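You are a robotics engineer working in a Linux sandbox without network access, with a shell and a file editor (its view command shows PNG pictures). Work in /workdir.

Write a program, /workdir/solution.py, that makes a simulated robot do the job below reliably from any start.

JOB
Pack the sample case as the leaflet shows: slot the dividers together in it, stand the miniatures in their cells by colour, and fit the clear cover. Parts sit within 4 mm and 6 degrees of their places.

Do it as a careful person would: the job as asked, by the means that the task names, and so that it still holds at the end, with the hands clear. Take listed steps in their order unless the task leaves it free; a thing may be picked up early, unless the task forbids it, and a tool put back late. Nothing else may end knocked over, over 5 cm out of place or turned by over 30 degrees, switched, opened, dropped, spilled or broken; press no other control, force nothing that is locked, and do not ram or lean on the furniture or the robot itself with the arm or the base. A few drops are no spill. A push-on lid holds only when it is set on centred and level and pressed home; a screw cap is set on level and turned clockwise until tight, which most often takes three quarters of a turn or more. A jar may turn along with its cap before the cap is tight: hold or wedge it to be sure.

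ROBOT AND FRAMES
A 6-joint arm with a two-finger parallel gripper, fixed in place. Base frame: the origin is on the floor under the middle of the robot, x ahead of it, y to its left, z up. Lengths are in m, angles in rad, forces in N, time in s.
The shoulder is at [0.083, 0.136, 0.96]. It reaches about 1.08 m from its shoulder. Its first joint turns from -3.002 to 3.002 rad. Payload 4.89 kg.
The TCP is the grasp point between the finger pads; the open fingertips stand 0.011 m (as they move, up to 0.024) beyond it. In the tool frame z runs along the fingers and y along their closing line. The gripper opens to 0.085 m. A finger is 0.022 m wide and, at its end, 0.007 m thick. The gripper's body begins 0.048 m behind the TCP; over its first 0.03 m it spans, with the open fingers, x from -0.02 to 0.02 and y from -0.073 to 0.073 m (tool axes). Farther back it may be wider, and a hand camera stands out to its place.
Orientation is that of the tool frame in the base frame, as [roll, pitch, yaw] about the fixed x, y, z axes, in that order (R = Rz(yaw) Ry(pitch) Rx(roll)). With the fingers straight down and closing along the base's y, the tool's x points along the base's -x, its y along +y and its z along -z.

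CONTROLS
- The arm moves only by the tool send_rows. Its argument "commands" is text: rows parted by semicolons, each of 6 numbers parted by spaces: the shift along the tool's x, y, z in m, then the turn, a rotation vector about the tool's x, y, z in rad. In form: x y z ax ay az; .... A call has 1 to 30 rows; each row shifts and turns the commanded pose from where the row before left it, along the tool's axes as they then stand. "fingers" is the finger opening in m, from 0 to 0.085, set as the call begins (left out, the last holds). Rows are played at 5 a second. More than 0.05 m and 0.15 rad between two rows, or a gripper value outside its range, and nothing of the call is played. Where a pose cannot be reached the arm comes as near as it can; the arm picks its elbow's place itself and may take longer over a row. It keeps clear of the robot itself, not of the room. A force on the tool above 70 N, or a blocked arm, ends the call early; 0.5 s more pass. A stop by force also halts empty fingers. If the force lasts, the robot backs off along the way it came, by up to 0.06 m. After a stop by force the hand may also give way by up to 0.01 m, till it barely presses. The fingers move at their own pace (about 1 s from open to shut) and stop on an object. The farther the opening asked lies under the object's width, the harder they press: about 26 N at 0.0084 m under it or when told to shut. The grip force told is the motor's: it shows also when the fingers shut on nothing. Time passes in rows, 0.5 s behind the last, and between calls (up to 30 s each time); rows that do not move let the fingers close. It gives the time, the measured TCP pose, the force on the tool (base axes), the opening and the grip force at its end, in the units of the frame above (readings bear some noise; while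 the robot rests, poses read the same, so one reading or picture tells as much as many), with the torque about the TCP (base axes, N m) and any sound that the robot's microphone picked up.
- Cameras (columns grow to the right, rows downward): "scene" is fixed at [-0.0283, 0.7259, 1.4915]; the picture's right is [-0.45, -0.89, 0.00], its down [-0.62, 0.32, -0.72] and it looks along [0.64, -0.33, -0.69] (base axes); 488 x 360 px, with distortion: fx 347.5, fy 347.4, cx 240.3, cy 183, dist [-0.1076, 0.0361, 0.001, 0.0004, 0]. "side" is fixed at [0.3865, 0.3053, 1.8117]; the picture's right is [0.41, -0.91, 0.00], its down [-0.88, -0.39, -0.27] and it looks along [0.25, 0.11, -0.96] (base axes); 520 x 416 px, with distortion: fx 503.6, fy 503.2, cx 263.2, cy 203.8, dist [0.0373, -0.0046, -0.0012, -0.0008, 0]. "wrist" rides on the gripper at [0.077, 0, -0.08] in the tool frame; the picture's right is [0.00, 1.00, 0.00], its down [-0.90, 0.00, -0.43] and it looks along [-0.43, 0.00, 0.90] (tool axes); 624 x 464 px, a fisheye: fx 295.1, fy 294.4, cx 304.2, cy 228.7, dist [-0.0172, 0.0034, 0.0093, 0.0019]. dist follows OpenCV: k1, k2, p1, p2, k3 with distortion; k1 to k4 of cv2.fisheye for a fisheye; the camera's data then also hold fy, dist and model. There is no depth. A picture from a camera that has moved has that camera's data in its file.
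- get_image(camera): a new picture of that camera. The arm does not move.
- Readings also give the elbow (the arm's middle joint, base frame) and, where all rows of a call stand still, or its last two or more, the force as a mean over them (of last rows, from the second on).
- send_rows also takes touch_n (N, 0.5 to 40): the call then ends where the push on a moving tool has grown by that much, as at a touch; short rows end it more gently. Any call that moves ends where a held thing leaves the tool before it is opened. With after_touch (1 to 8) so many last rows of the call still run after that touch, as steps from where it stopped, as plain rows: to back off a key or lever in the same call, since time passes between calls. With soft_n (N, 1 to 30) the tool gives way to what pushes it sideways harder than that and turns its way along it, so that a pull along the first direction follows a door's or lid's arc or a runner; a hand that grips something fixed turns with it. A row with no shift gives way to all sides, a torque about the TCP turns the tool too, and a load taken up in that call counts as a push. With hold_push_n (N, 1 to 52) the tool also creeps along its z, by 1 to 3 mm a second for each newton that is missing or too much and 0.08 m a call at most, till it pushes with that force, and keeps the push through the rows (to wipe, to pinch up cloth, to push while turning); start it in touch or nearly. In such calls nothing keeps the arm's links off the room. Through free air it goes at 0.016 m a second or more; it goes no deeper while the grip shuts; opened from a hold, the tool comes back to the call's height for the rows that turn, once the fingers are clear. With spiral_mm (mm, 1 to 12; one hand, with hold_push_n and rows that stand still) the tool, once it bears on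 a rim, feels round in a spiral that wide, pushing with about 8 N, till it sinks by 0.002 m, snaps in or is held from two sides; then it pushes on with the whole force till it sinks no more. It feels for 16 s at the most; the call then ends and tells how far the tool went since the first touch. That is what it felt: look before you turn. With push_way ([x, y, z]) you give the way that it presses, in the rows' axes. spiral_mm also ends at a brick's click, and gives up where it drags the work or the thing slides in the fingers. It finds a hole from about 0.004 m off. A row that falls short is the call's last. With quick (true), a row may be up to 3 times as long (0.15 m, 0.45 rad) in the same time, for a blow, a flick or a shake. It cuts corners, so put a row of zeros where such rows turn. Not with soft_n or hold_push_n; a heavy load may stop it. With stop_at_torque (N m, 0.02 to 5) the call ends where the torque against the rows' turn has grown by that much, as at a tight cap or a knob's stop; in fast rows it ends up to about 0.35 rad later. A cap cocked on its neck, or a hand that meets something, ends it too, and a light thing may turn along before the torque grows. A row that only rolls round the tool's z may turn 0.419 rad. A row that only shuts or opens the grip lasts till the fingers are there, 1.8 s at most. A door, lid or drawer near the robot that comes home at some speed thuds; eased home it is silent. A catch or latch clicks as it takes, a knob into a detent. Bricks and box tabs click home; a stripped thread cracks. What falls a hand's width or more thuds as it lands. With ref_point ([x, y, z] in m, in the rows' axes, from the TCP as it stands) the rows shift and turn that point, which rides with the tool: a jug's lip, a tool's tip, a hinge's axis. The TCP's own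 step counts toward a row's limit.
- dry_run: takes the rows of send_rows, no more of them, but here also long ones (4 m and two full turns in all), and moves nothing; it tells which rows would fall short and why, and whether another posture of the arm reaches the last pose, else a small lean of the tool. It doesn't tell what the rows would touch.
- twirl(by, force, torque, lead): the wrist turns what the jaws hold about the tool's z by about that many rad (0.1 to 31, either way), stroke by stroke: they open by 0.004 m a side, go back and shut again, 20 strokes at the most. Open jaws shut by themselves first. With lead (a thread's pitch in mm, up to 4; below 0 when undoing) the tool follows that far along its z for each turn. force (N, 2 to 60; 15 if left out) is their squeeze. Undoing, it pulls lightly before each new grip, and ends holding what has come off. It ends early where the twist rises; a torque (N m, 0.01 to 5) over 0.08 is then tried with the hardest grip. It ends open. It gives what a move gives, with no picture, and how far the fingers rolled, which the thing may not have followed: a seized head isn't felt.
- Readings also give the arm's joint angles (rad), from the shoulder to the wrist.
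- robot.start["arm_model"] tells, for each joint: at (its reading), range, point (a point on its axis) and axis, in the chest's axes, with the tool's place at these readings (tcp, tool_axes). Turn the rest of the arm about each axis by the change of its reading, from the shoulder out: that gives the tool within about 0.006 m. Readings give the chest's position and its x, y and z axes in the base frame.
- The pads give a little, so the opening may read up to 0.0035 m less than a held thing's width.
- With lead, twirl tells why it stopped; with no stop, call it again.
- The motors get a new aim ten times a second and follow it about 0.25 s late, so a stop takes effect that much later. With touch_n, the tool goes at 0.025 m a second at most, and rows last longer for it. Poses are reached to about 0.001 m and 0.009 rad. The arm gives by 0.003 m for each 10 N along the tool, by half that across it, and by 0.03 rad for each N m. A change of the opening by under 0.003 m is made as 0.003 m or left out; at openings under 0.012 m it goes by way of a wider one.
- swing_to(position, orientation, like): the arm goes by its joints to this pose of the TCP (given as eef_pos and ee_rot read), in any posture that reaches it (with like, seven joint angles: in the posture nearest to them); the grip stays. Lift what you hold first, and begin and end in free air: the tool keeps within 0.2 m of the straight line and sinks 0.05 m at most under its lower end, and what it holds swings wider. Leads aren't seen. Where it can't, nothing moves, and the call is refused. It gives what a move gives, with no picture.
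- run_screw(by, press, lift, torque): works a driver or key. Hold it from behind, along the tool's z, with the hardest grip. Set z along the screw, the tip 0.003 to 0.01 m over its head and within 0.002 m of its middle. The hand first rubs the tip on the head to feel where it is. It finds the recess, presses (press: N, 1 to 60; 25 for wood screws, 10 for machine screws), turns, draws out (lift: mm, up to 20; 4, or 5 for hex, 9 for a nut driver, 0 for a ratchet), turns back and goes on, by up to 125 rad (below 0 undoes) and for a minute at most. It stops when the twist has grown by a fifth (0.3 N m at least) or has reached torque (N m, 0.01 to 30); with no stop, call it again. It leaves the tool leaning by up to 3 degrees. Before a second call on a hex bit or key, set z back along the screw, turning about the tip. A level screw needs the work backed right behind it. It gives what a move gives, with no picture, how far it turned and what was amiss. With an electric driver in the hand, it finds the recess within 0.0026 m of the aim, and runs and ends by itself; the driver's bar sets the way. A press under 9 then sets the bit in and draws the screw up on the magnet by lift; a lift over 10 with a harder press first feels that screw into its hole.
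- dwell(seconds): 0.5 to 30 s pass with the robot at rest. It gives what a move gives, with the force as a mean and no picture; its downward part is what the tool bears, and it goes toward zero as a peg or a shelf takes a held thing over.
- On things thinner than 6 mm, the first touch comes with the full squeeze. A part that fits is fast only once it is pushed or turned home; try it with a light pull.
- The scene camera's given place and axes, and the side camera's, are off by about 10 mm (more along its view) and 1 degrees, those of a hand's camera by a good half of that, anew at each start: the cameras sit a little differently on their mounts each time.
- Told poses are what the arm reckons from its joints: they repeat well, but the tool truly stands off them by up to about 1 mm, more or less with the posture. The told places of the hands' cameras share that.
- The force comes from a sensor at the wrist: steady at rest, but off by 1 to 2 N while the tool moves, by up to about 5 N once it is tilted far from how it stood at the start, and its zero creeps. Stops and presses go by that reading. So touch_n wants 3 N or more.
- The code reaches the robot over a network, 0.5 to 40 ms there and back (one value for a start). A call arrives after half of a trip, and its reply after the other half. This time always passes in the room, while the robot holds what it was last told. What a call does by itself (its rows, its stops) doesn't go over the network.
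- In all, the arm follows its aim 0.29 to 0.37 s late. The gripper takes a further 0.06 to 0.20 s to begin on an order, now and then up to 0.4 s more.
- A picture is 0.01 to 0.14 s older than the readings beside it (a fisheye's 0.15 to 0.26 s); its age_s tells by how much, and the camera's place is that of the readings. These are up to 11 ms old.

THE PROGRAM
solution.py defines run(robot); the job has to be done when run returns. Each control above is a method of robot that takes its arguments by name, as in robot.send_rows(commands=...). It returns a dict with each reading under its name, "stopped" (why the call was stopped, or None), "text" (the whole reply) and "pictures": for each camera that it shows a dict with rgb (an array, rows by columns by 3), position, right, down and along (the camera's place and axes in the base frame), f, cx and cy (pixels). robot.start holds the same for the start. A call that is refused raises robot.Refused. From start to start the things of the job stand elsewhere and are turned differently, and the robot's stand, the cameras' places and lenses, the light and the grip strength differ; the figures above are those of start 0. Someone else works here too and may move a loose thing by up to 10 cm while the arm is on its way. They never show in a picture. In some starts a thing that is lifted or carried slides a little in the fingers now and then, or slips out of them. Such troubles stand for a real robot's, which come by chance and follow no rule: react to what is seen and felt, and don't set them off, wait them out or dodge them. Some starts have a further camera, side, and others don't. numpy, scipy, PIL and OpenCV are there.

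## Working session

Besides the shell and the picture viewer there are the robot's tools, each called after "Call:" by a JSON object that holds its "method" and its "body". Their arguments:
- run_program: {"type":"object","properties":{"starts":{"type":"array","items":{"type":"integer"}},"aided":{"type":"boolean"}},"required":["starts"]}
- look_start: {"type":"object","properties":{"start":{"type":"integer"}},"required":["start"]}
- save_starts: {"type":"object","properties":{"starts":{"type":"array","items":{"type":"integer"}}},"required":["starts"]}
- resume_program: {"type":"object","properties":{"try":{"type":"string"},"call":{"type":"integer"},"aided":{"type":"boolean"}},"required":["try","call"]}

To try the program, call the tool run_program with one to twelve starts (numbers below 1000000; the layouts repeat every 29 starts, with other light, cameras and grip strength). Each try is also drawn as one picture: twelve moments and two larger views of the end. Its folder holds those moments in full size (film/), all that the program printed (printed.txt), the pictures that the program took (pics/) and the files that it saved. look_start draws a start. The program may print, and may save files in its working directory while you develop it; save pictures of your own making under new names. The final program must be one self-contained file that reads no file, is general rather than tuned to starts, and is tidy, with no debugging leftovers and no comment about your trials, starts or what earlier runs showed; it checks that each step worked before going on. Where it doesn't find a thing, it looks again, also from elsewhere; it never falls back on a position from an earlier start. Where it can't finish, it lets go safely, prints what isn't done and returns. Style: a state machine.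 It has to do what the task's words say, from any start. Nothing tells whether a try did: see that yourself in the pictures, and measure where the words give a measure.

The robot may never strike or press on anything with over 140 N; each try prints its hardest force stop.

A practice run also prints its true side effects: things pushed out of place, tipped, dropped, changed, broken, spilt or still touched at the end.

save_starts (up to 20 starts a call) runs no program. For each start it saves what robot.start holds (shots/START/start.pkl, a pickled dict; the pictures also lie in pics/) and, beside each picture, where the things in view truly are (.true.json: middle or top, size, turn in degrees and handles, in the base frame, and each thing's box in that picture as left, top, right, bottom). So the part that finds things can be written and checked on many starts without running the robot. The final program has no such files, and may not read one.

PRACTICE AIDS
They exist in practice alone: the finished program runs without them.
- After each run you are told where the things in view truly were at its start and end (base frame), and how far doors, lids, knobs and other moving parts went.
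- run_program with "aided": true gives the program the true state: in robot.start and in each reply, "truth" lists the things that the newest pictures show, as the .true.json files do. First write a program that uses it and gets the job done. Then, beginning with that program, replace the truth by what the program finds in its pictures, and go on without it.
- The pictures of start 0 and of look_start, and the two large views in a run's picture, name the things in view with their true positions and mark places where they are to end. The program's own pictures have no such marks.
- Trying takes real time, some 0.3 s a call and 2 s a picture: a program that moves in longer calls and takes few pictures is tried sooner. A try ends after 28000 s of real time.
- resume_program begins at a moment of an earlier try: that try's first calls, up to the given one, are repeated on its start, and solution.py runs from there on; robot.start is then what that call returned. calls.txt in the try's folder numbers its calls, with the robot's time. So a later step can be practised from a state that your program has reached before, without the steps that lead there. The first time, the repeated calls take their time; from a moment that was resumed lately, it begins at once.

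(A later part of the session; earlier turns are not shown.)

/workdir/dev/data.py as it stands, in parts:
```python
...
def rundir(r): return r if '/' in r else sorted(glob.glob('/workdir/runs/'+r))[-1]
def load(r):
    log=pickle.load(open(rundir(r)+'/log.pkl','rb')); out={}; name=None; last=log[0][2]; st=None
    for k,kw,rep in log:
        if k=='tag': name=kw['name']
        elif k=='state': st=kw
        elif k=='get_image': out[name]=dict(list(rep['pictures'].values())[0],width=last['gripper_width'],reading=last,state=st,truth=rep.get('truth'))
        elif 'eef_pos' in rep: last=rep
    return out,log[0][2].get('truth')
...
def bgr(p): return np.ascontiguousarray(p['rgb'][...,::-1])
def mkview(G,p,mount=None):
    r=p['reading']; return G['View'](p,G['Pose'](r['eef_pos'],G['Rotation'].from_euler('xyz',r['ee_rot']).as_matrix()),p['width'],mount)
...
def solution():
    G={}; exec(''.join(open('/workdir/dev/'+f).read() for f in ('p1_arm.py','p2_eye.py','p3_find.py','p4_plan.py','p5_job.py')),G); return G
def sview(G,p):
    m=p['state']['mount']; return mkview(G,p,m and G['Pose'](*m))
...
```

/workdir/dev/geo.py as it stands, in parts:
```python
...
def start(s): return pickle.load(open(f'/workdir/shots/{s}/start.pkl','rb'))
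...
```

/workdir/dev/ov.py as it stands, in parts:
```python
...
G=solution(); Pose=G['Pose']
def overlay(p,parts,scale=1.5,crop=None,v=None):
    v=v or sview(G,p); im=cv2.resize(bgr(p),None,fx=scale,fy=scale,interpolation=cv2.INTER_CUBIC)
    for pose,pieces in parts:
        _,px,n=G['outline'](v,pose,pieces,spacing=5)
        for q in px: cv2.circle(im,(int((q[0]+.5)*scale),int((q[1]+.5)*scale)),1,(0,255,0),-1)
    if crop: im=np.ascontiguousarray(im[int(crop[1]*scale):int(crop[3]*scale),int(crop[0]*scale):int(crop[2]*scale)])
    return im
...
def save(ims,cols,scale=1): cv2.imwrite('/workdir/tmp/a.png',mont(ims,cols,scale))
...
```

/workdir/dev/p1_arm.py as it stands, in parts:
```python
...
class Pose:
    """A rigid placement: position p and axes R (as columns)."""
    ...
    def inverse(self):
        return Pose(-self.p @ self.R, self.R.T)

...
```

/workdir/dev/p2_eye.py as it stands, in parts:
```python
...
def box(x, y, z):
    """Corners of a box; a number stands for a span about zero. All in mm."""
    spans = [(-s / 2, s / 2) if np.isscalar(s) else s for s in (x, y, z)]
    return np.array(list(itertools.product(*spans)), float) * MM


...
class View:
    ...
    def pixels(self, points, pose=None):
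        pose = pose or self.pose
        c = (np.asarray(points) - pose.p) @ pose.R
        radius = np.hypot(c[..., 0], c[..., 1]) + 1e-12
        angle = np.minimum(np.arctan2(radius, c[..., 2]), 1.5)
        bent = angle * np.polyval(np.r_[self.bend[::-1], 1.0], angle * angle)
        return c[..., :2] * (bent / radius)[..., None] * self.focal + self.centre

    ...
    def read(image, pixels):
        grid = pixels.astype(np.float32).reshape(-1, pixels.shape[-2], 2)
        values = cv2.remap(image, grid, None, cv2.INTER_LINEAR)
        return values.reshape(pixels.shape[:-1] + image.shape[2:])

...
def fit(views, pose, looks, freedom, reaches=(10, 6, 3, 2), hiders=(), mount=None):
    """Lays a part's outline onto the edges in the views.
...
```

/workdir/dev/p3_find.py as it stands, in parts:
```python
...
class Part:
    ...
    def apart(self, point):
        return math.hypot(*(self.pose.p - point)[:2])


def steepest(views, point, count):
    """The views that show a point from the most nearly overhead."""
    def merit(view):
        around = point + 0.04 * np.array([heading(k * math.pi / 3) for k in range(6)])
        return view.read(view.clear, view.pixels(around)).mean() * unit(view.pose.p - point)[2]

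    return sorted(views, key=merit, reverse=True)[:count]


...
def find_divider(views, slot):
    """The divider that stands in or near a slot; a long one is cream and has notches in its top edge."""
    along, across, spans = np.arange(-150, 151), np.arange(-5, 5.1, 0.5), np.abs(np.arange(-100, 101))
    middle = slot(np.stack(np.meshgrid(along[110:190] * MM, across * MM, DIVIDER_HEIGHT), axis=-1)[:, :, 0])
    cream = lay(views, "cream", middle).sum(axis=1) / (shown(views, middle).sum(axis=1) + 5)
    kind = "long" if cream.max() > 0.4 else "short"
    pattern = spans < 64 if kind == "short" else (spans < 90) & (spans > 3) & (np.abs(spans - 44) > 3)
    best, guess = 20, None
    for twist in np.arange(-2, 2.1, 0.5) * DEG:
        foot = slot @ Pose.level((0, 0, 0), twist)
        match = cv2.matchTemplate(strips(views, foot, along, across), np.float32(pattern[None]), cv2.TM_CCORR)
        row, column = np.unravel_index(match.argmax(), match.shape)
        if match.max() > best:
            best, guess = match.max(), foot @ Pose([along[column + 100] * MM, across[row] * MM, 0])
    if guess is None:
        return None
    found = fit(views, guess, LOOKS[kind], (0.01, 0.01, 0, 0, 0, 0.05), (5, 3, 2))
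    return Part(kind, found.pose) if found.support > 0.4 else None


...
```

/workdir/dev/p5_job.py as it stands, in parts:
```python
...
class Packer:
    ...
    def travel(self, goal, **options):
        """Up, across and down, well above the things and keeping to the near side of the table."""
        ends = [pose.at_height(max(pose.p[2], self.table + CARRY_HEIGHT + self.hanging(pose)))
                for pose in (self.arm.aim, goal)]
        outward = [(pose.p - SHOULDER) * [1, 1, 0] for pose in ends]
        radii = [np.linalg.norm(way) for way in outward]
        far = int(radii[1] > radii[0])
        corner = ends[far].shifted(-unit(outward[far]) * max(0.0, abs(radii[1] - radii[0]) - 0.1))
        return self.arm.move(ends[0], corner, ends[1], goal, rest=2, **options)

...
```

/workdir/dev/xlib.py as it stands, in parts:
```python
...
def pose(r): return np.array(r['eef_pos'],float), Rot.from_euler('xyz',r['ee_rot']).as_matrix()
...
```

```bash
cd /workdir/dev && cat > t14.py <<'E'
from ov import *
import sys
Look=G['Look']; fit=G['fit']; box=G['box']
ims=[]
for r in sorted(glob.glob('/workdir/runs/011_*'))+sorted(glob.glob('/workdir/runs/010_*')):
    P,t=load(r); out=[]
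    for k,p in P.items():
        st=p['state']
        if st['name']!='carry' or st['kind'] not in('long','short'): continue
        v=sview(G,p); kind=st['kind']; exp=v.hand@Pose(*st['hold'])
        strip=[Look([box(G['DIVIDERS'][kind]*1e3,3,(43.99,44))],'wood',0.03)]
        g=fit([v],exp,strip,(0,0.002,0,0,0,0.02),(6,4,2,2))
        top=v.hand.inverse()(g.pose([[0,0,.044]]))[0]; ax=v.hand.R.T@g.pose.R[:,0]
        out.append('%s%s(%.1f %.0f s%.1f)'%(k,kind[0],top[1]*1e3,ax[1]*np.sign(ax[0])*1e3,g.support))
        if r.endswith('start11') and len(ims)<2 or r[-11:] in('011_start10','/011_start7','/011_start3') and st['step'] in(0,2) and len(ims)<12: ims.append(overlay(p,[(g.pose,strip[0].pieces)],2.5,(255,10,355,330)))
    print(r[-11:],' '.join(out))
save(ims,8)
E
python3 t14.py
```

```text
/011_start0 12l(0.2 2 s0.6) 14l(0.3 1 s0.9) 15l(0.3 -2 s1.0) 17s(0.4 2 s1.0) 19s(0.5 -0 s0.9) 29s(0.3 5 s0.8) 31s(0.6 -1 s0.9) 37s(0.3 2 s0.9) 38s(-0.1 11 s0.9) 45s(0.4 -1 s0.9) 46s(0.6 -4 s0.9)
/011_start1 12l(0.5 6 s1.0) 14l(0.6 6 s0.9) 16s(0.6 5 s0.9) 17s(0.5 5 s0.9) 19s(0.6 4 s0.9) 21s(0.6 5 s0.9)
011_start10 12l(-0.3 0 s0.7) 14l(-0.2 -1 s0.8) 16s(-0.1 -3 s0.9) 18s(-0.3 -1 s0.9) 24s(-0.2 -1 s0.9) 25s(-0.2 -2 s1.0)
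011_start11 12l(0.2 0 s0.9) 13l(-0.3 -7 s0.4) 14l(-1.3 -5 s0.3) 15l(-1.7 5 s0.3) 16l(-1.1 -18 s0.4) 22l(0.5 7 s0.8) 23l(0.4 8 s1.0) 24l(0.4 8 s1.0) 25l(0.4 8 s0.9) 32l(-0.0 5 s0.9) 33l(-0.1 7 s0.7) 34l(-0.1 4 s0.9)
/011_start3 12l(0.4 -0 s0.8) 14l(1.4 -15 s0.8) 16s(0.4 1 s0.6) 18s(0.4 0 s0.5) 20s(0.3 1 s0.5)
/011_start4 12l(-0.3 6 s0.6) 14l(-0.2 7 s0.6) 16s(-0.6 6 s0.8) 17s(-0.8 9 s0.9) 19s(-0.5 3 s0.8) 21s(-0.5 4 s0.7)
/011_start5 12l(0.0 7 s0.9) 14l(0.1 6 s0.9) 16s(-0.2 7 s0.9) 18s(-0.1 5 s0.7) 20s(-0.1 5 s0.8)
/011_start7 12l(0.3 0 s0.6) 14l(-0.9 5 s0.5) 15l(-0.9 5 s0.5) 16l(-0.9 4 s0.5) 17l(-1.0 7 s0.6)
/011_start8 
/011_start9 12l(0.5 6 s0.5) 14l(0.5 6 s0.5) 16s(0.7 4 s0.7) 18s(0.6 6 s0.5) 19s(0.4 8 s0.6) 21s(0.9 4 s0.7)
010_start15 12l(-0.4 2 s0.9) 14l(-0.3 0 s1.0) 16s(-0.2 -3 s0.9) 17s(-0.2 -2 s0.9) 19s(-0.3 0 s0.9) 21s(-0.3 -1 s0.9) 22s(-0.4 1 s0.9)
/010_start2 12l(0.0 5 s0.9) 14l(0.1 5 s0.9) 16s(0.3 -1 s1.0) 18s(0.1 4 s0.9) 20s(0.3 0 s0.9) 21s(-0.5 18 s0.7) 22s(-0.3 14 s0.8)
010_start22 12l(-0.1 5 s1.0) 14l(-0.0 4 s1.0) 16s(0.1 0 s0.8) 17s(-0.0 3 s0.9) 19s(0.1 1 s0.8) 20s(0.1 0 s0.9) 22s(0.1 1 s0.8) 23s(0.0 3 s0.8)
/010_start6 12l(0.5 -12 s0.9) 14l(0.4 -12 s0.9) 16s(0.3 -8 s0.9) 18s(0.3 -8 s0.9) 20s(0.4 -10 s1.0)
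```

View /workdir/tmp/a.png

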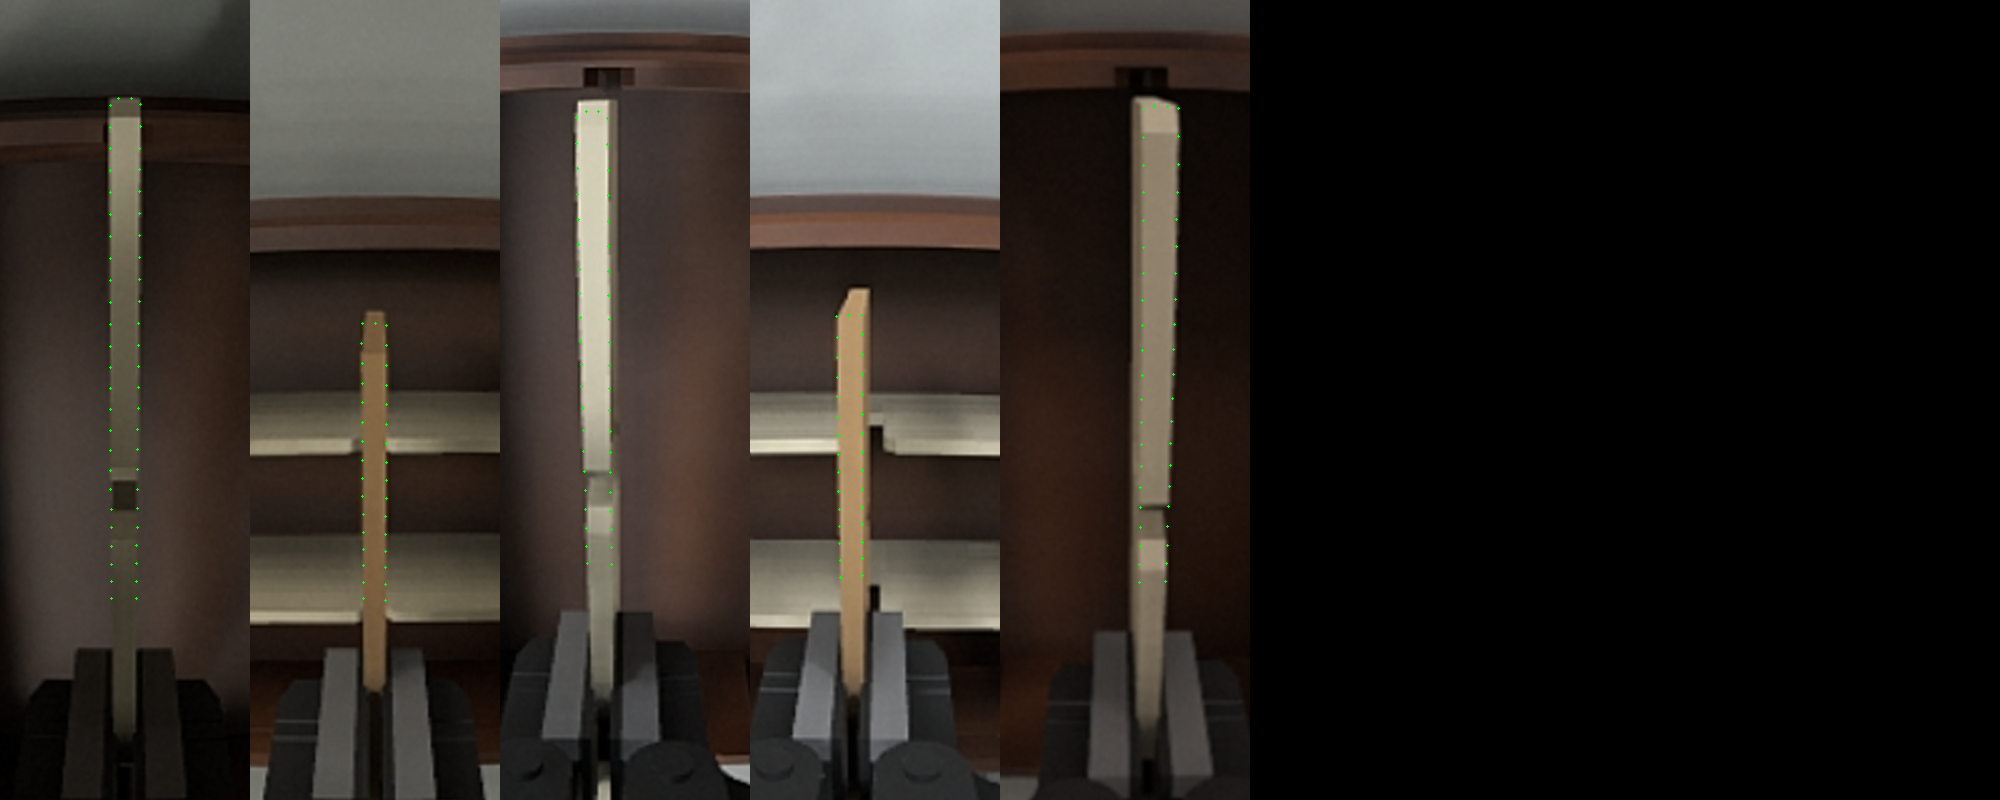

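```bash
cd /workdir/dev && cat > t15.py <<'E'
from ov import *
ims=[]
for r,ks in (('011_start1',(12,16)),('011_start7',(12,14,17)),('011_start3',(12,16)),('011_start4',(12,16)),('011_start9',(12,16)),('010_start2',(21,))):
    P,t=load(r)
    for k in ks:
        p=P[str(k)]; st=p['state']; v=sview(G,p); kind=st['kind']; exp=v.hand@Pose(*st['hold'])
        im=cv2.resize(np.clip((bgr(p)/255.)**0.6*255,0,255).astype(np.uint8),None,fx=3,fy=3,interpolation=cv2.INTER_CUBIC)
        h=G['DIVIDERS'][kind]/2
        for q in v.pixels(exp([[h,0,.044],[-h,0,.044]])): cv2.line(im,(int(q[0]*3+12),int(q[1]*3+1.5)),(int(q[0]*3+40),int(q[1]*3+1.5)),(0,255,0),1)
        ims.append(np.ascontiguousarray(im[230*3:,275*3:335*3]))
save(ims,12)
E
python3 t15.py
```

```text
(no output)
```

View /workdir/tmp/a.png

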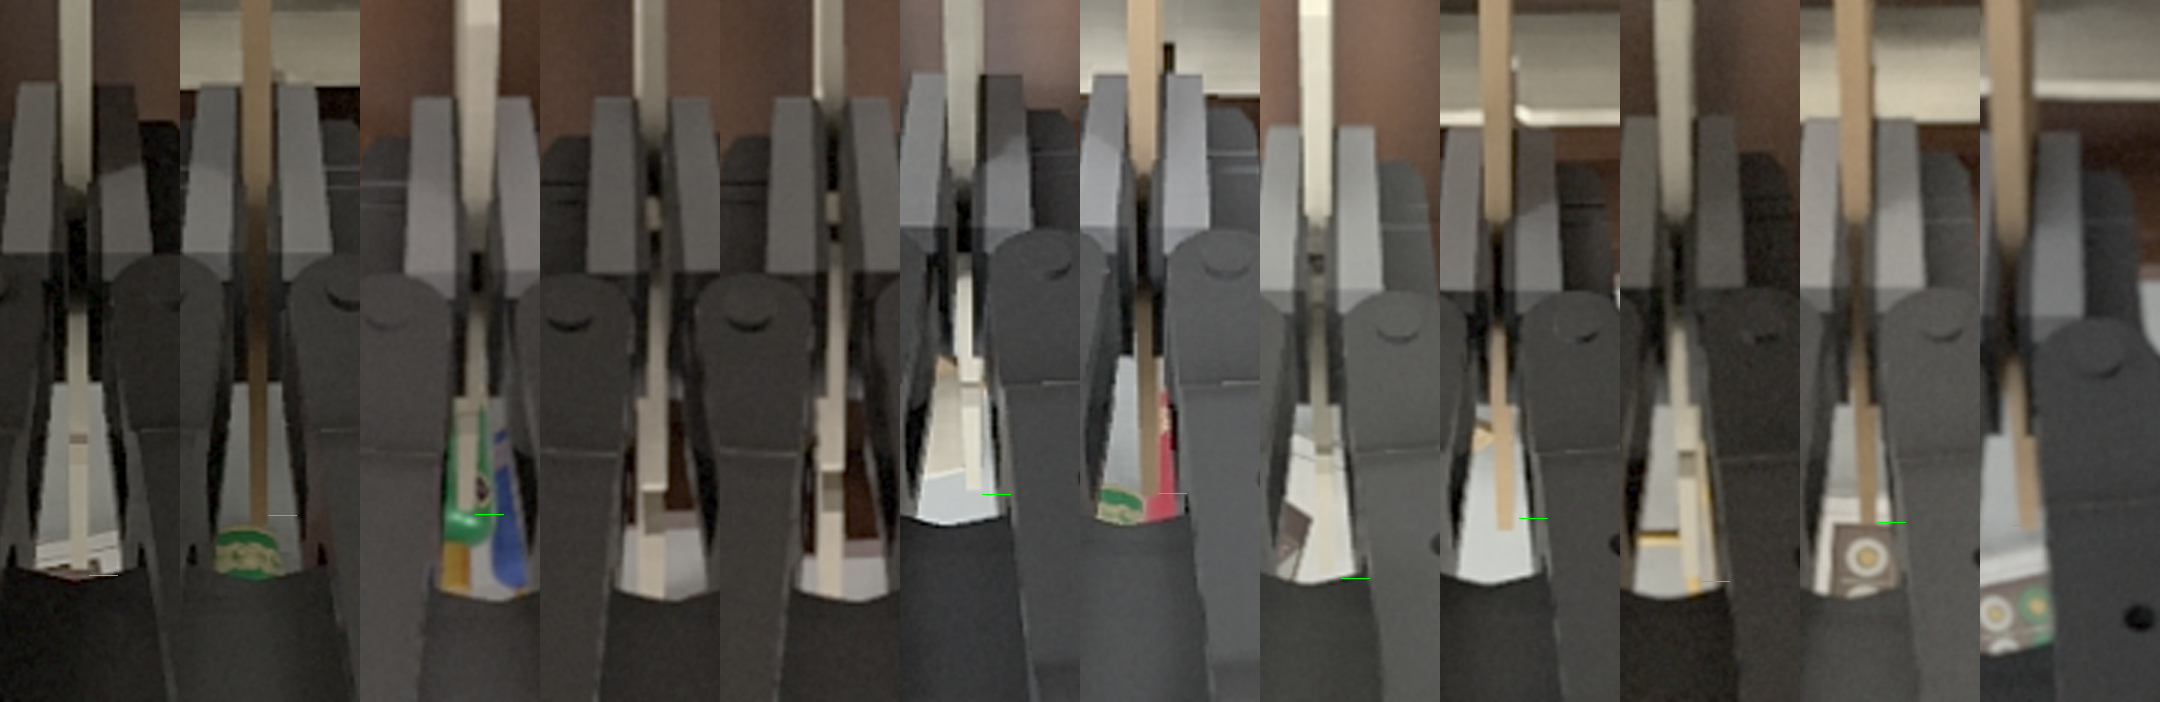

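```bash
cd /workdir/dev && cat > t16.py <<'E'
from ov import *
import json
for s in range(0,29,2):
    T=json.load(open(glob.glob('/workdir/shots/%d/**/*scene.true.json'%s,recursive=True)[0])); T=T if isinstance(T,list) else T['things']
    D=[o for o in T if 'divider' in o['name']]
    c=np.array([o['centre'][:2] for o in D]); a=G['heading'](np.radians(D[0]['yaw']))[:2]; b=np.array([-a[1],a[0]])
    o=np.argsort(c@b); print(s,[D[i]['name'][0] for i in o],np.round((c-c.mean(0))[o]@a*1e3),np.round((c-c.mean(0))[o]@b*1e3),[D[i]['yaw'] for i in o])
ims=[]
for r in sorted(glob.glob('/workdir/runs/011_*'))+sorted(glob.glob('/workdir/runs/010_*')):
    P,t=load(r); out=[]
    for k,p in P.items():
        st=p['state']
        if st['name']!='approach' or st['kind'] not in('long','short'): continue
        v=sview(G,p); cands=[Pose(*q) for kd,q in st['loose'] if kd==st['kind']]
        exp=min(cands,key=lambda q:np.linalg.norm((q.p-v.hand.p)[:2]-0*v.hand.R[:2,2]))
        f=G['find_divider']([v],exp)
        if not f: out.append(k+'None'); continue
        o=min([o for o in p['truth'] if 'divider' in o['name']],key=lambda o:abs((np.array(o['centre'])-f.pose.p)@f.pose.R[:,1]))
        e=(f.pose.p-o['centre'])@f.pose.R*1e3; e0=(exp.p-o['centre'])@f.pose.R*1e3
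        out.append('%s%s(%.0f>%.0f %.1f)'%(k,f.kind[0],e0[0],e[0],e[1]))
        if abs(e[0])>5 and len(ims)<8: ims.append(overlay(p,[(f.pose,G['LOOKS'][f.kind][0].pieces)],1.5,(150,20,460,400)))
    print(r[-11:],*out)
save(ims,4)
E
python3 t16.py
```

```text
0 ['s', 's', 's', 'l', 'l'] [ 1.  1.  1. -6.  1.] [-60. -30.  -0.  29.  61.] [-45.0, -45.0, -45.0, -45.0, -45.0]
2 ['s', 's', 's', 'l', 'l'] [ 0.  0.  0. -1.  0.] [-60. -30.  -0.  29.  61.] [-45.0, -45.0, -45.0, -45.0, -45.0]
4 ['s', 's', 's', 'l', 'l'] [ 0. -1.  0.  0.  0.] [-60. -30.   0.  30.  60.] [-45.0, -45.0, -45.0, -45.0, -45.0]
6 ['s', 's', 's', 'l', 'l'] [ 0. -1.  0.  0.  0.] [-60. -30.   0.  30.  60.] [-45.0, -45.0, -45.0, -45.0, -45.0]
8 ['s', 's', 's', 'l', 'l'] [-0. -0.  0. -0. -0.] [-60. -30.  -0.  29.  61.] [-45.0, -45.0, -45.0, -45.0, -45.0]
10 ['s', 's', 's', 'l', 'l'] [-3.  1.  1.  1.  1.] [-60. -30.  -0.  29.  61.] [-45.0, -45.0, -45.0, -45.0, -45.0]
12 ['s', 's', 's', 'l', 'l'] [-1. -1.  4. -1. -1.] [-60. -29.  -0.  30.  60.] [-45.0, -45.0, -45.0, -45.0, -45.0]
14 ['s', 's', 's', 'l', 'l'] [ 0.  0.  0. -1.  0.] [-60. -30.  -0.  30.  60.] [-45.0, -45.0, -45.0, -45.0, -45.0]
16 ['s', 's', 's', 'l', 'l'] [-1. -1. -1. -1.  5.] [-61. -30.   0.  30.  60.] [-45.0, -45.0, -45.0, -45.0, -45.0]
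18 ['s', 's', 's', 'l', 'l'] [  6.   6.   6. -21.   4.] [-60. -30.   1.  30.  59.] [-45.0, -45.0, -45.0, -45.0, -45.0]
20 ['s', 's', 's', 'l', 'l'] [-0. -0.  0.  0.  0.] [-61. -29.   0.  30.  60.] [-45.0, -45.0, -45.0, -45.0, -45.0]
22 ['s', 's', 's', 'l', 'l'] [ 1.  1.  1. -5.  1.] [-61. -30.   0.  31.  60.] [-45.0, -45.0, -45.0, -45.0, -45.0]
24 ['s', 's', 's', 'l', 'l'] [ 0. -0. -0.  0.  0.] [-60. -30.  -0.  30.  60.] [-45.0, -45.0, -45.0, -45.0, -45.0]
26 ['s', 's', 's', 'l', 'l'] [ 0. -0.  0.  0.  0.] [-60. -31.   1.  30.  60.] [-45.0, -45.0, -45.0, -45.0, -45.0]
28 ['s', 's', 's', 'l', 'l'] [ 0. -0.  0.  0.  0.] [-60. -31.   1.  30.  60.] [-45.0, -45.0, -45.0, -45.0, -45.0]
/011_start0 11l(-0>-0 -0.5) 13l(-0>-2 0.4) 16s(-8>0 -0.1) 18s(1>4 -0.1) 28s(0>-4 -0.4) 30s(1>5 -0.6) 36s(0>4 -0.7) 44s(1>3 -0.6)
/011_start1 11l(-0>-0 -0.3) 13l(-0>-0 -0.5) 15s(7>4 -0.5) 18s(1>1 -1.0) 20s(1>4 0.2)
011_start10 11l(-1>-1 -0.4) 13l(-1>-1 0.6) 15s(-0>3 0.4) 17s(-0>3 0.0) 19s(-0>-47 -0.2) 20s(-47>-0 0.0) 21s(-0>-49 -0.0) 22s(-49>-0 0.2) 23s(-0>4 -0.1)
011_start11 11l(-2>-2 -0.1) 21l(-8>-3 -0.4) 31l(-8>-3 -0.6)
/011_start3 11l(-0>-1 -1.2) 13l(-0>-0 0.8) 15s(-0>1 -0.1) 17s(0>0 -0.1) 19s(0>3 -1.1)
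/011_start4 11l(-1>-0 1.3) 13l(-1>-1 1.1) 15s(-1>3 1.3) 18s(-0>-0 1.8) 20s(0>-0 0.7)
/011_start5 11l(0>0 0.5) 13l(0>0 0.2) 15s(1>1 -0.2) 17s(1>3 0.3) 19s(1>3 0.7)
/011_start7 11l(-1>-0 -0.4) 13l(-0>-0 -0.4)
/011_start8
/011_start9 11l(-0>0 -0.3) 13l(-1>-1 -0.3) 15s(-0>-0 -0.3) 17s(0>4 -0.2) 20s(0>1 -0.3)
010_start15 11l(-1>-0 -0.2) 13l(-1>-0 -0.4) 15s(-0>4 -0.3) 18s(-0>0 0.6) 20s(-0>4 0.4)
/010_start2 11l(-1>3 -0.6) 13l(-1>-1 0.1) 15s(-0>-0 -0.2) 17s(-0>-0 -0.4) 19s(-0>-8 -0.9)
010_start22 11l(-0>-0 0.9) 13l(-0>-0 -0.0) 15s(-0>5 -0.1) 18s(0>5 0.8) 21s(0>4 0.7)
/010_start6 11l(0>-0 -0.5) 13l(1>-0 -0.8) 15s(-1>0 -0.4) 17s(1>4 0.0) 19s(-8>1 -0.9)
```

View /workdir/tmp/a.png

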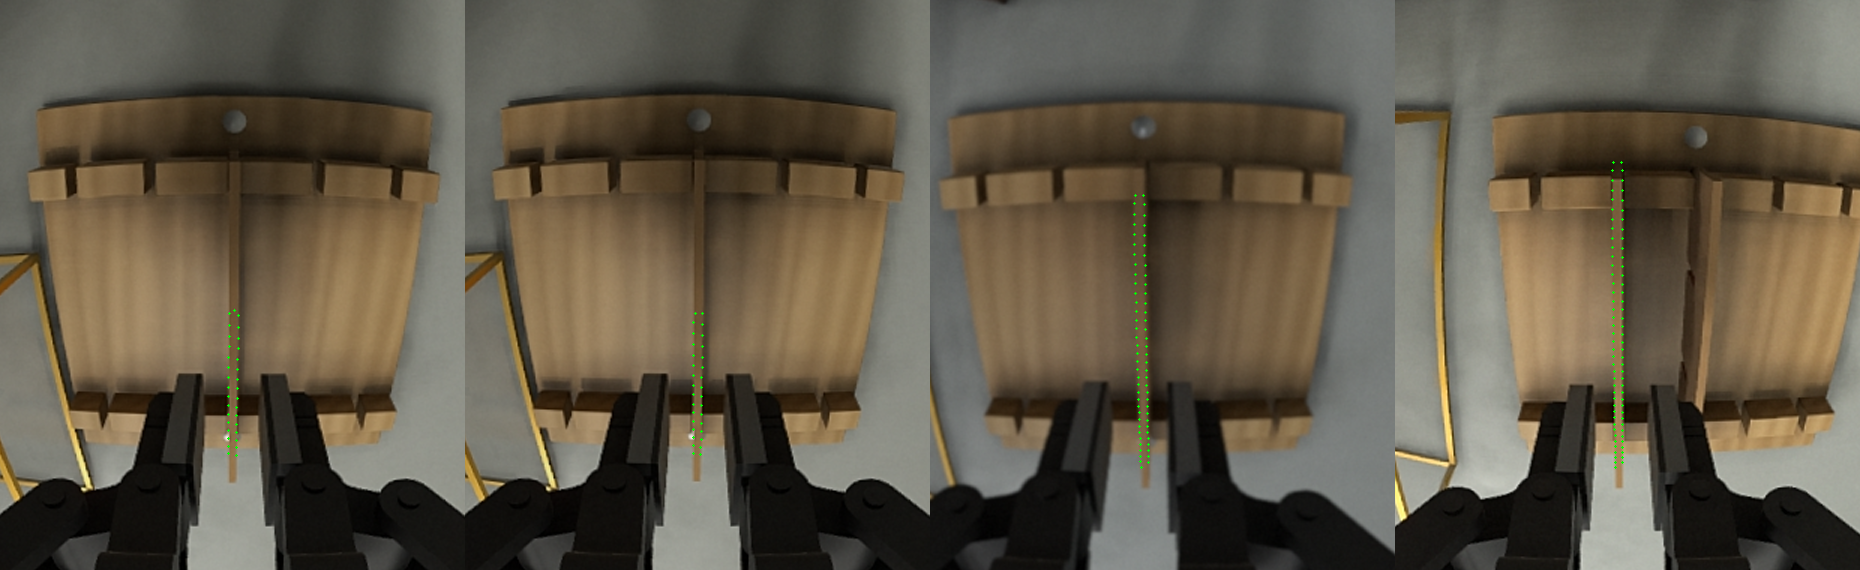

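```bash
cd /workdir/dev && python3 - <<'E'
s=open('p3_find.py').read()
s=s.replace("""        row, column = np.unravel_index(match.argmax(), match.shape)
        if match.max() > best:""","""        match -= 0.45 * np.abs(along[100:-100])
        row, column = np.unravel_index(match.argmax(), match.shape)
        if match.max() > best:""")
s=s.replace("best, guess = 20, None","best, guess = 8, None")
s=s.replace("(0.01, 0.01, 0, 0, 0, 0.05), (5, 3, 2))","(0.001, 0.01, 0, 0, 0, 0.05), (5, 3, 2))")
open('p3_find.py','w').write(s)
E
python3 t16.py | tail -14
cat > t17.py <<'E'
from ov import *
import json,sys
# first-sweep completeness
ims=[]
for r in sorted(glob.glob('/workdir/runs/011_*'))+sorted(glob.glob('/workdir/runs/010_*')):
    P,t=load(r)
    m=[p['state'] for p in P.values() if p['state']['mount']]
    if not m: continue
    st=m[0]; mount=Pose(*st['mount'])
    views=[mkview(G,P[k],mount) for k in '123']
    log=pickle.load(open(r+'/log.pkl','rb')); sc=log[0][2]['pictures']['scene']; eye,al=np.array(sc['position']),np.array(sc['along']); mid=eye+al*(st['table']-eye[2])/al[2]
    F=G['find_miniatures'](views,mid,0.6)
    T={}
    for p in [P[k] for k in '12345678']:
        for o in p['truth']:
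            if 'miniature' in o['name']: T[tuple(np.round(o['centre'][:2],2))]=o
    out=[]
    for o in T.values():
        f=min(F,key=lambda f:f.apart(np.array(o['centre']))); d=f.apart(np.array(o['centre']))*1e3
        if d>4 or f.kind[0]!=o['name'][0]: out.append((o['name'][0],np.round(o['centre'][:2],2).tolist(),round(d),f.kind[0]))
    print(r[-11:],len(F),len(T),''.join(sorted(f.kind[0] for f in F)),out)
    if r.endswith('start5'):
        for k,v in zip('123',views):
            im=bgr(P[k]).copy()
            for f in F:
                q=v.pixels(f.pose([[0,0,.098]]))[0]; cv2.circle(im,(int(q[0]),int(q[1])),9,(0,255,0),1)
            ims.append(im)
save(ims,3)
E
python3 t17.py
```

```text
/011_start0 11l(-0>-0 -0.5) 13l(-0>0 0.3) 16s(-8>2 -0.1) 18s(1>1 -0.1) 28s(0>-0 -0.4) 30s(1>0 -0.6) 36s(0>4 -0.7) 44s(1>3 -0.6)
/011_start1 11l(-0>-0 -0.3) 13l(-0>-0 -0.5) 15s(7>7 -0.5) 18s(1>3 -1.0) 20s(1>1 0.2)
011_start10 11l(-1>-1 -0.4) 13l(-1>-1 0.6) 15s(-0>2 0.4) 17s(-0>-0 0.0) 19s(-0>-0 -0.2) 20s(-47>-0 0.0) 21s(-0>-0 -0.1) 22s(-49>-1 0.2) 23s(-0>-0 -0.0)
011_start11 11l(-2>-1 -0.1) 21l(-8>-5 -0.4) 31l(-8>-3 -0.6)
/011_start3 11l(-0>-0 -1.2) 13l(-0>-0 0.8) 15s(-0>3 -0.1) 17s(0>0 -0.1) 19s(0>0 -1.1)
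/011_start4 11l(-1>1 1.3) 13l(-1>-1 1.1) 15s(-1>0 1.3) 18s(-0>-0 1.8) 20s(0>-0 0.7)
/011_start5 11l(0>0 0.5) 13l(0>1 0.2) 15s(1>2 -0.2) 17s(1>0 0.3) 19s(1>2 0.7)
/011_start7 11l(-1>-0 -0.4) 13l(-0>-0 -0.4)
/011_start8
/011_start9 11l(-0>0 -0.3) 13l(-1>-1 -0.3) 15s(-0>-0 -0.3) 17s(0>1 -0.2) 20s(0>1 -0.3)
010_start15 11l(-1>-0 -0.2) 13l(-1>-0 -0.4) 15s(-0>4 -0.3) 18s(-0>0 0.6) 20s(-0>-0 0.4)
/010_start2 11l(-1>-0 -0.6) 13l(-1>-1 0.1) 15s(-0>-0 -0.2) 17s(-0>-0 -0.4) 19s(-0>-0 -0.9)
010_start22 11l(-0>-0 0.9) 13l(-0>-0 -0.0) 15s(-0>0 -0.1) 18s(0>0 0.8) 21s(0>0 0.7)
/010_start6 11l(0>-0 -0.5) 13l(1>-0 -0.8) 15s(-1>1 -0.4) 17s(1>3 0.0) 19s(-8>1 -0.9)
/011_start0 12 10 bbbgggrrrwww [('w', [0.43, 0.76], 108, 'g')]
/011_start1 12 10 bbbgggrrrwww []
011_start10 12 10 bbbgggrrrwww []
011_start11 11 10 bbbggrrrwww [('g', [0.5, 0.35], 97, 'w')]
/011_start3 12 10 bbbggrrrwwww [('g', [0.5, 0.75], 76, 'r')]
/011_start4 12 10 bbbgggrrrwww []
/011_start5 11 10 bbbgggrrrww []
/011_start7 12 10 bbbgggrrrwww [('w', [0.44, 0.84], 106, 'b')]
/011_start8 10 10 bbgggrrrww [('r', [0.46, 0.44], 4, 'r'), ('r', [0.33, 0.62], 4, 'r'), ('r', [0.58, 0.3], 6, 'r'), ('b', [0.25, 0.55], 5, 'b'), ('b', [0.33, 0.43], 124, 'r'), ('g', [0.42, 0.69], 5, 'g'), ('g', [0.51, 0.4], 6, 'g'), ('w', [0.56, 0.66], 7, 'w')]
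/011_start9 12 10 bbgggrrrwwww [('b', [0.3, 0.4], 93, 'b')]
010_start15 11 10 bbbgggrrrww [('w', [0.48, 0.95], 100, 'r')]
/010_start2 13 10 bbbgggrrrwwww []
010_start22 13 10 bbbgggrrrwwww []
/010_start6 12 10 bbgggrrrwwww [('b', [0.57, 0.76], 83, 'w')]
```

View /workdir/tmp/a.png

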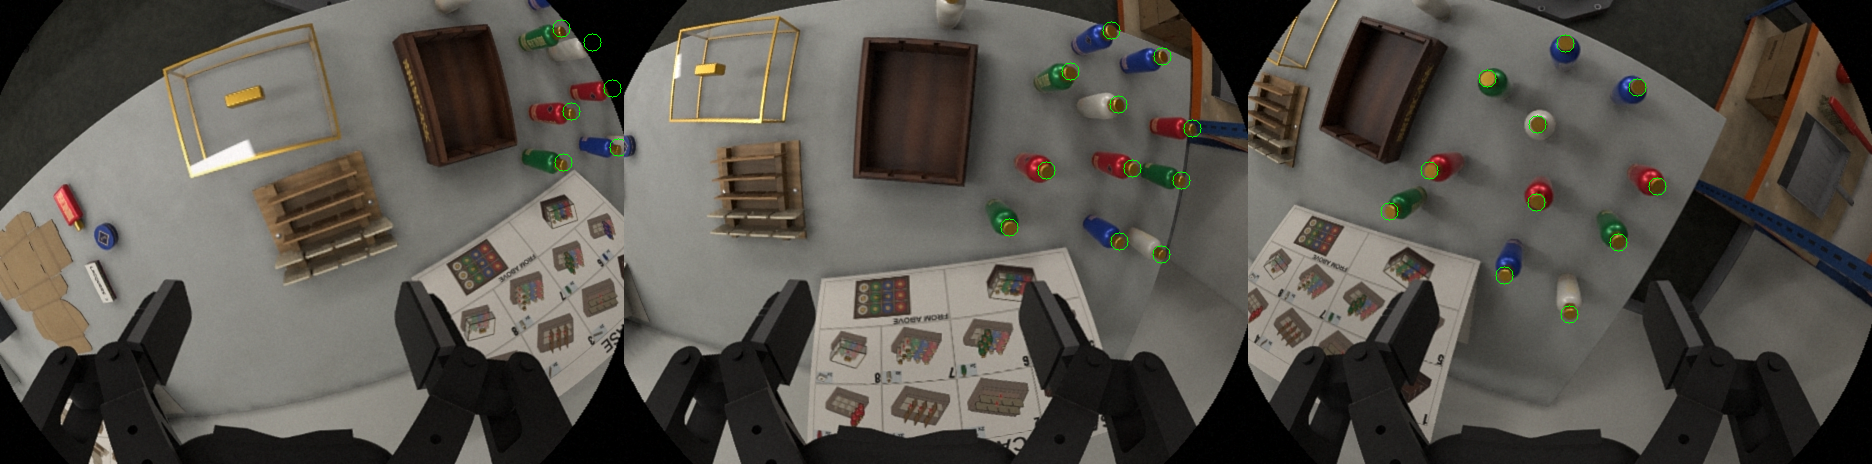

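```bash
cd /workdir/dev && cat > t18.py <<'E'
from ov import *
import json
S=G['SHOULDER']; rows=[]
for s in range(0,40):
    st=pickle.load(open('/workdir/shots/%d/start.pkl'%s,'rb')); sc=st['pictures']['scene']; eye,al=np.array(sc['position']),np.array(sc['along']); mid=eye+al*(0.74-eye[2])/al[2]
    T={}
    for f in glob.glob('/workdir/shots/%d/**/*.true.json'%s,recursive=True):
        t=json.load(open(f)); t=t if isinstance(t,list) else t['things']
        for o in t: T[tuple(o.get('centre',o.get('top')))]=o
    r0=np.hypot(*(mid-S)[:2]); a0=G['bearing'](mid-S)
    for c,o in T.items():
        c=np.array(c); rows.append((o['name'].split()[-1],np.hypot(*(c-S)[:2]),np.hypot(*(c-S)[:2])-r0,G['bearing'](c-S)-a0,np.hypot(*(c-mid)[:2]),r0))
for n in sorted(set(r[0] for r in rows)):
    a=np.array([r[1:] for r in rows if r[0]==n]); print(n,len(a),'r',np.percentile(a[:,0],[0,2,50,98,100]),'dr',np.percentile(a[:,1],[0,2,50,98,100]),'da',np.percentile(a[:,2],[0,2,50,98,100]),'d',a[:,3].max().round(2))
print('r0',np.percentile([r[5] for r in rows],[0,50,100]))
ims=[]
for r,pt in (('011_start11',(0.5,0.35)),('011_start3',(0.5,0.75)),('011_start9',(0.3,0.4)),('010_start15',(0.48,0.95)),('010_start6',(0.57,0.76)),('010_start2',None),('010_start22',None)):
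    P,t=load(r); st=[p['state'] for p in P.values() if p['state']['mount']][0]; mount=Pose(*st['mount'])
    views=[mkview(G,P[k],mount) for k in '123']
    log=pickle.load(open(rundir(r)+'/log.pkl','rb')); sc=log[0][2]['pictures']['scene']; eye,al=np.array(sc['position']),np.array(sc['along']); mid=eye+al*(st['table']-eye[2])/al[2]
    F=G['find_miniatures'](views,mid,0.6); print(r,[(np.round(f.pose.p[:2],2).tolist()) for f in F if f.kind=='white'],np.round(st['case'][0],2),[np.round(q[0],2) for kd,q in [x for p in P.values() for x in p['state']['loose']] if kd=='cover'][0])
    if pt:
        c=np.array([*pt,0.8]); v=G['steepest'](views,c,1)[0]; q=v.pixels(c[None])[0].astype(int); im=np.pad(bgr(P['123'[views.index(v)]]),((80,80),(80,80),(0,0))); ims.append(np.ascontiguousarray(im[q[1]:q[1]+160,q[0]:q[0]+160]))
save(ims,5,2)
E
python3 t18.py
```

```text
case 40 r [0.6  0.61 0.72 0.83 0.83] dr [-0.11 -0.1  -0.02  0.06  0.07] da [-0.27 -0.25 -0.06  0.1   0.1 ] d 0.2
divider 200 r [0.72 0.74 0.86 0.97 0.97] dr [-0.02  0.02  0.13  0.25  0.28] da [-0.56 -0.51 -0.36 -0.18 -0.14] d 0.45
miniature 400 r [0.45 0.52 0.74 0.96 1.04] dr [-0.26 -0.2   0.02  0.21  0.28] da [-0.24 -0.03  0.34  0.67  0.72] d 0.5
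r0 [0.62 0.73 0.83]
011_start11 [[0.45, 0.43], [0.43, 0.54], [0.43, 0.81]] [0.68 0.44 0.74] [0.85 0.08 0.74]
011_start3 [[0.4, 0.63], [0.44, 0.43], [0.4, 0.73], [1.01, -0.04]] [0.67 0.37 0.74] [0.81 0.12 0.74]
011_start9 [[0.46, 0.69], [0.5, 0.44], [0.77, 0.04], [0.98, -0.13]] [0.65 0.29 0.74] [0.77 0.04 0.74]
010_start15 [[0.35, 0.59], [0.42, 0.48]] [0.65 0.49 0.74] [0.74 0.23 0.74]
010_start6 [[0.5, 0.71], [0.44, 0.6], [0.5, 0.42], [0.7, 0.15]] [0.67 0.43 0.74] [0.71 0.15 0.74]
010_start2 [[0.44, 0.82], [0.38, 0.41], [0.39, 0.53], [0.73, 0.13]] [0.61 0.4  0.74] [0.74 0.12 0.74]
010_start22 [[0.22, 0.45], [0.35, 0.49], [0.42, 0.83], [0.64, 0.15]] [0.58 0.39 0.74] [0.64 0.15 0.74]
```

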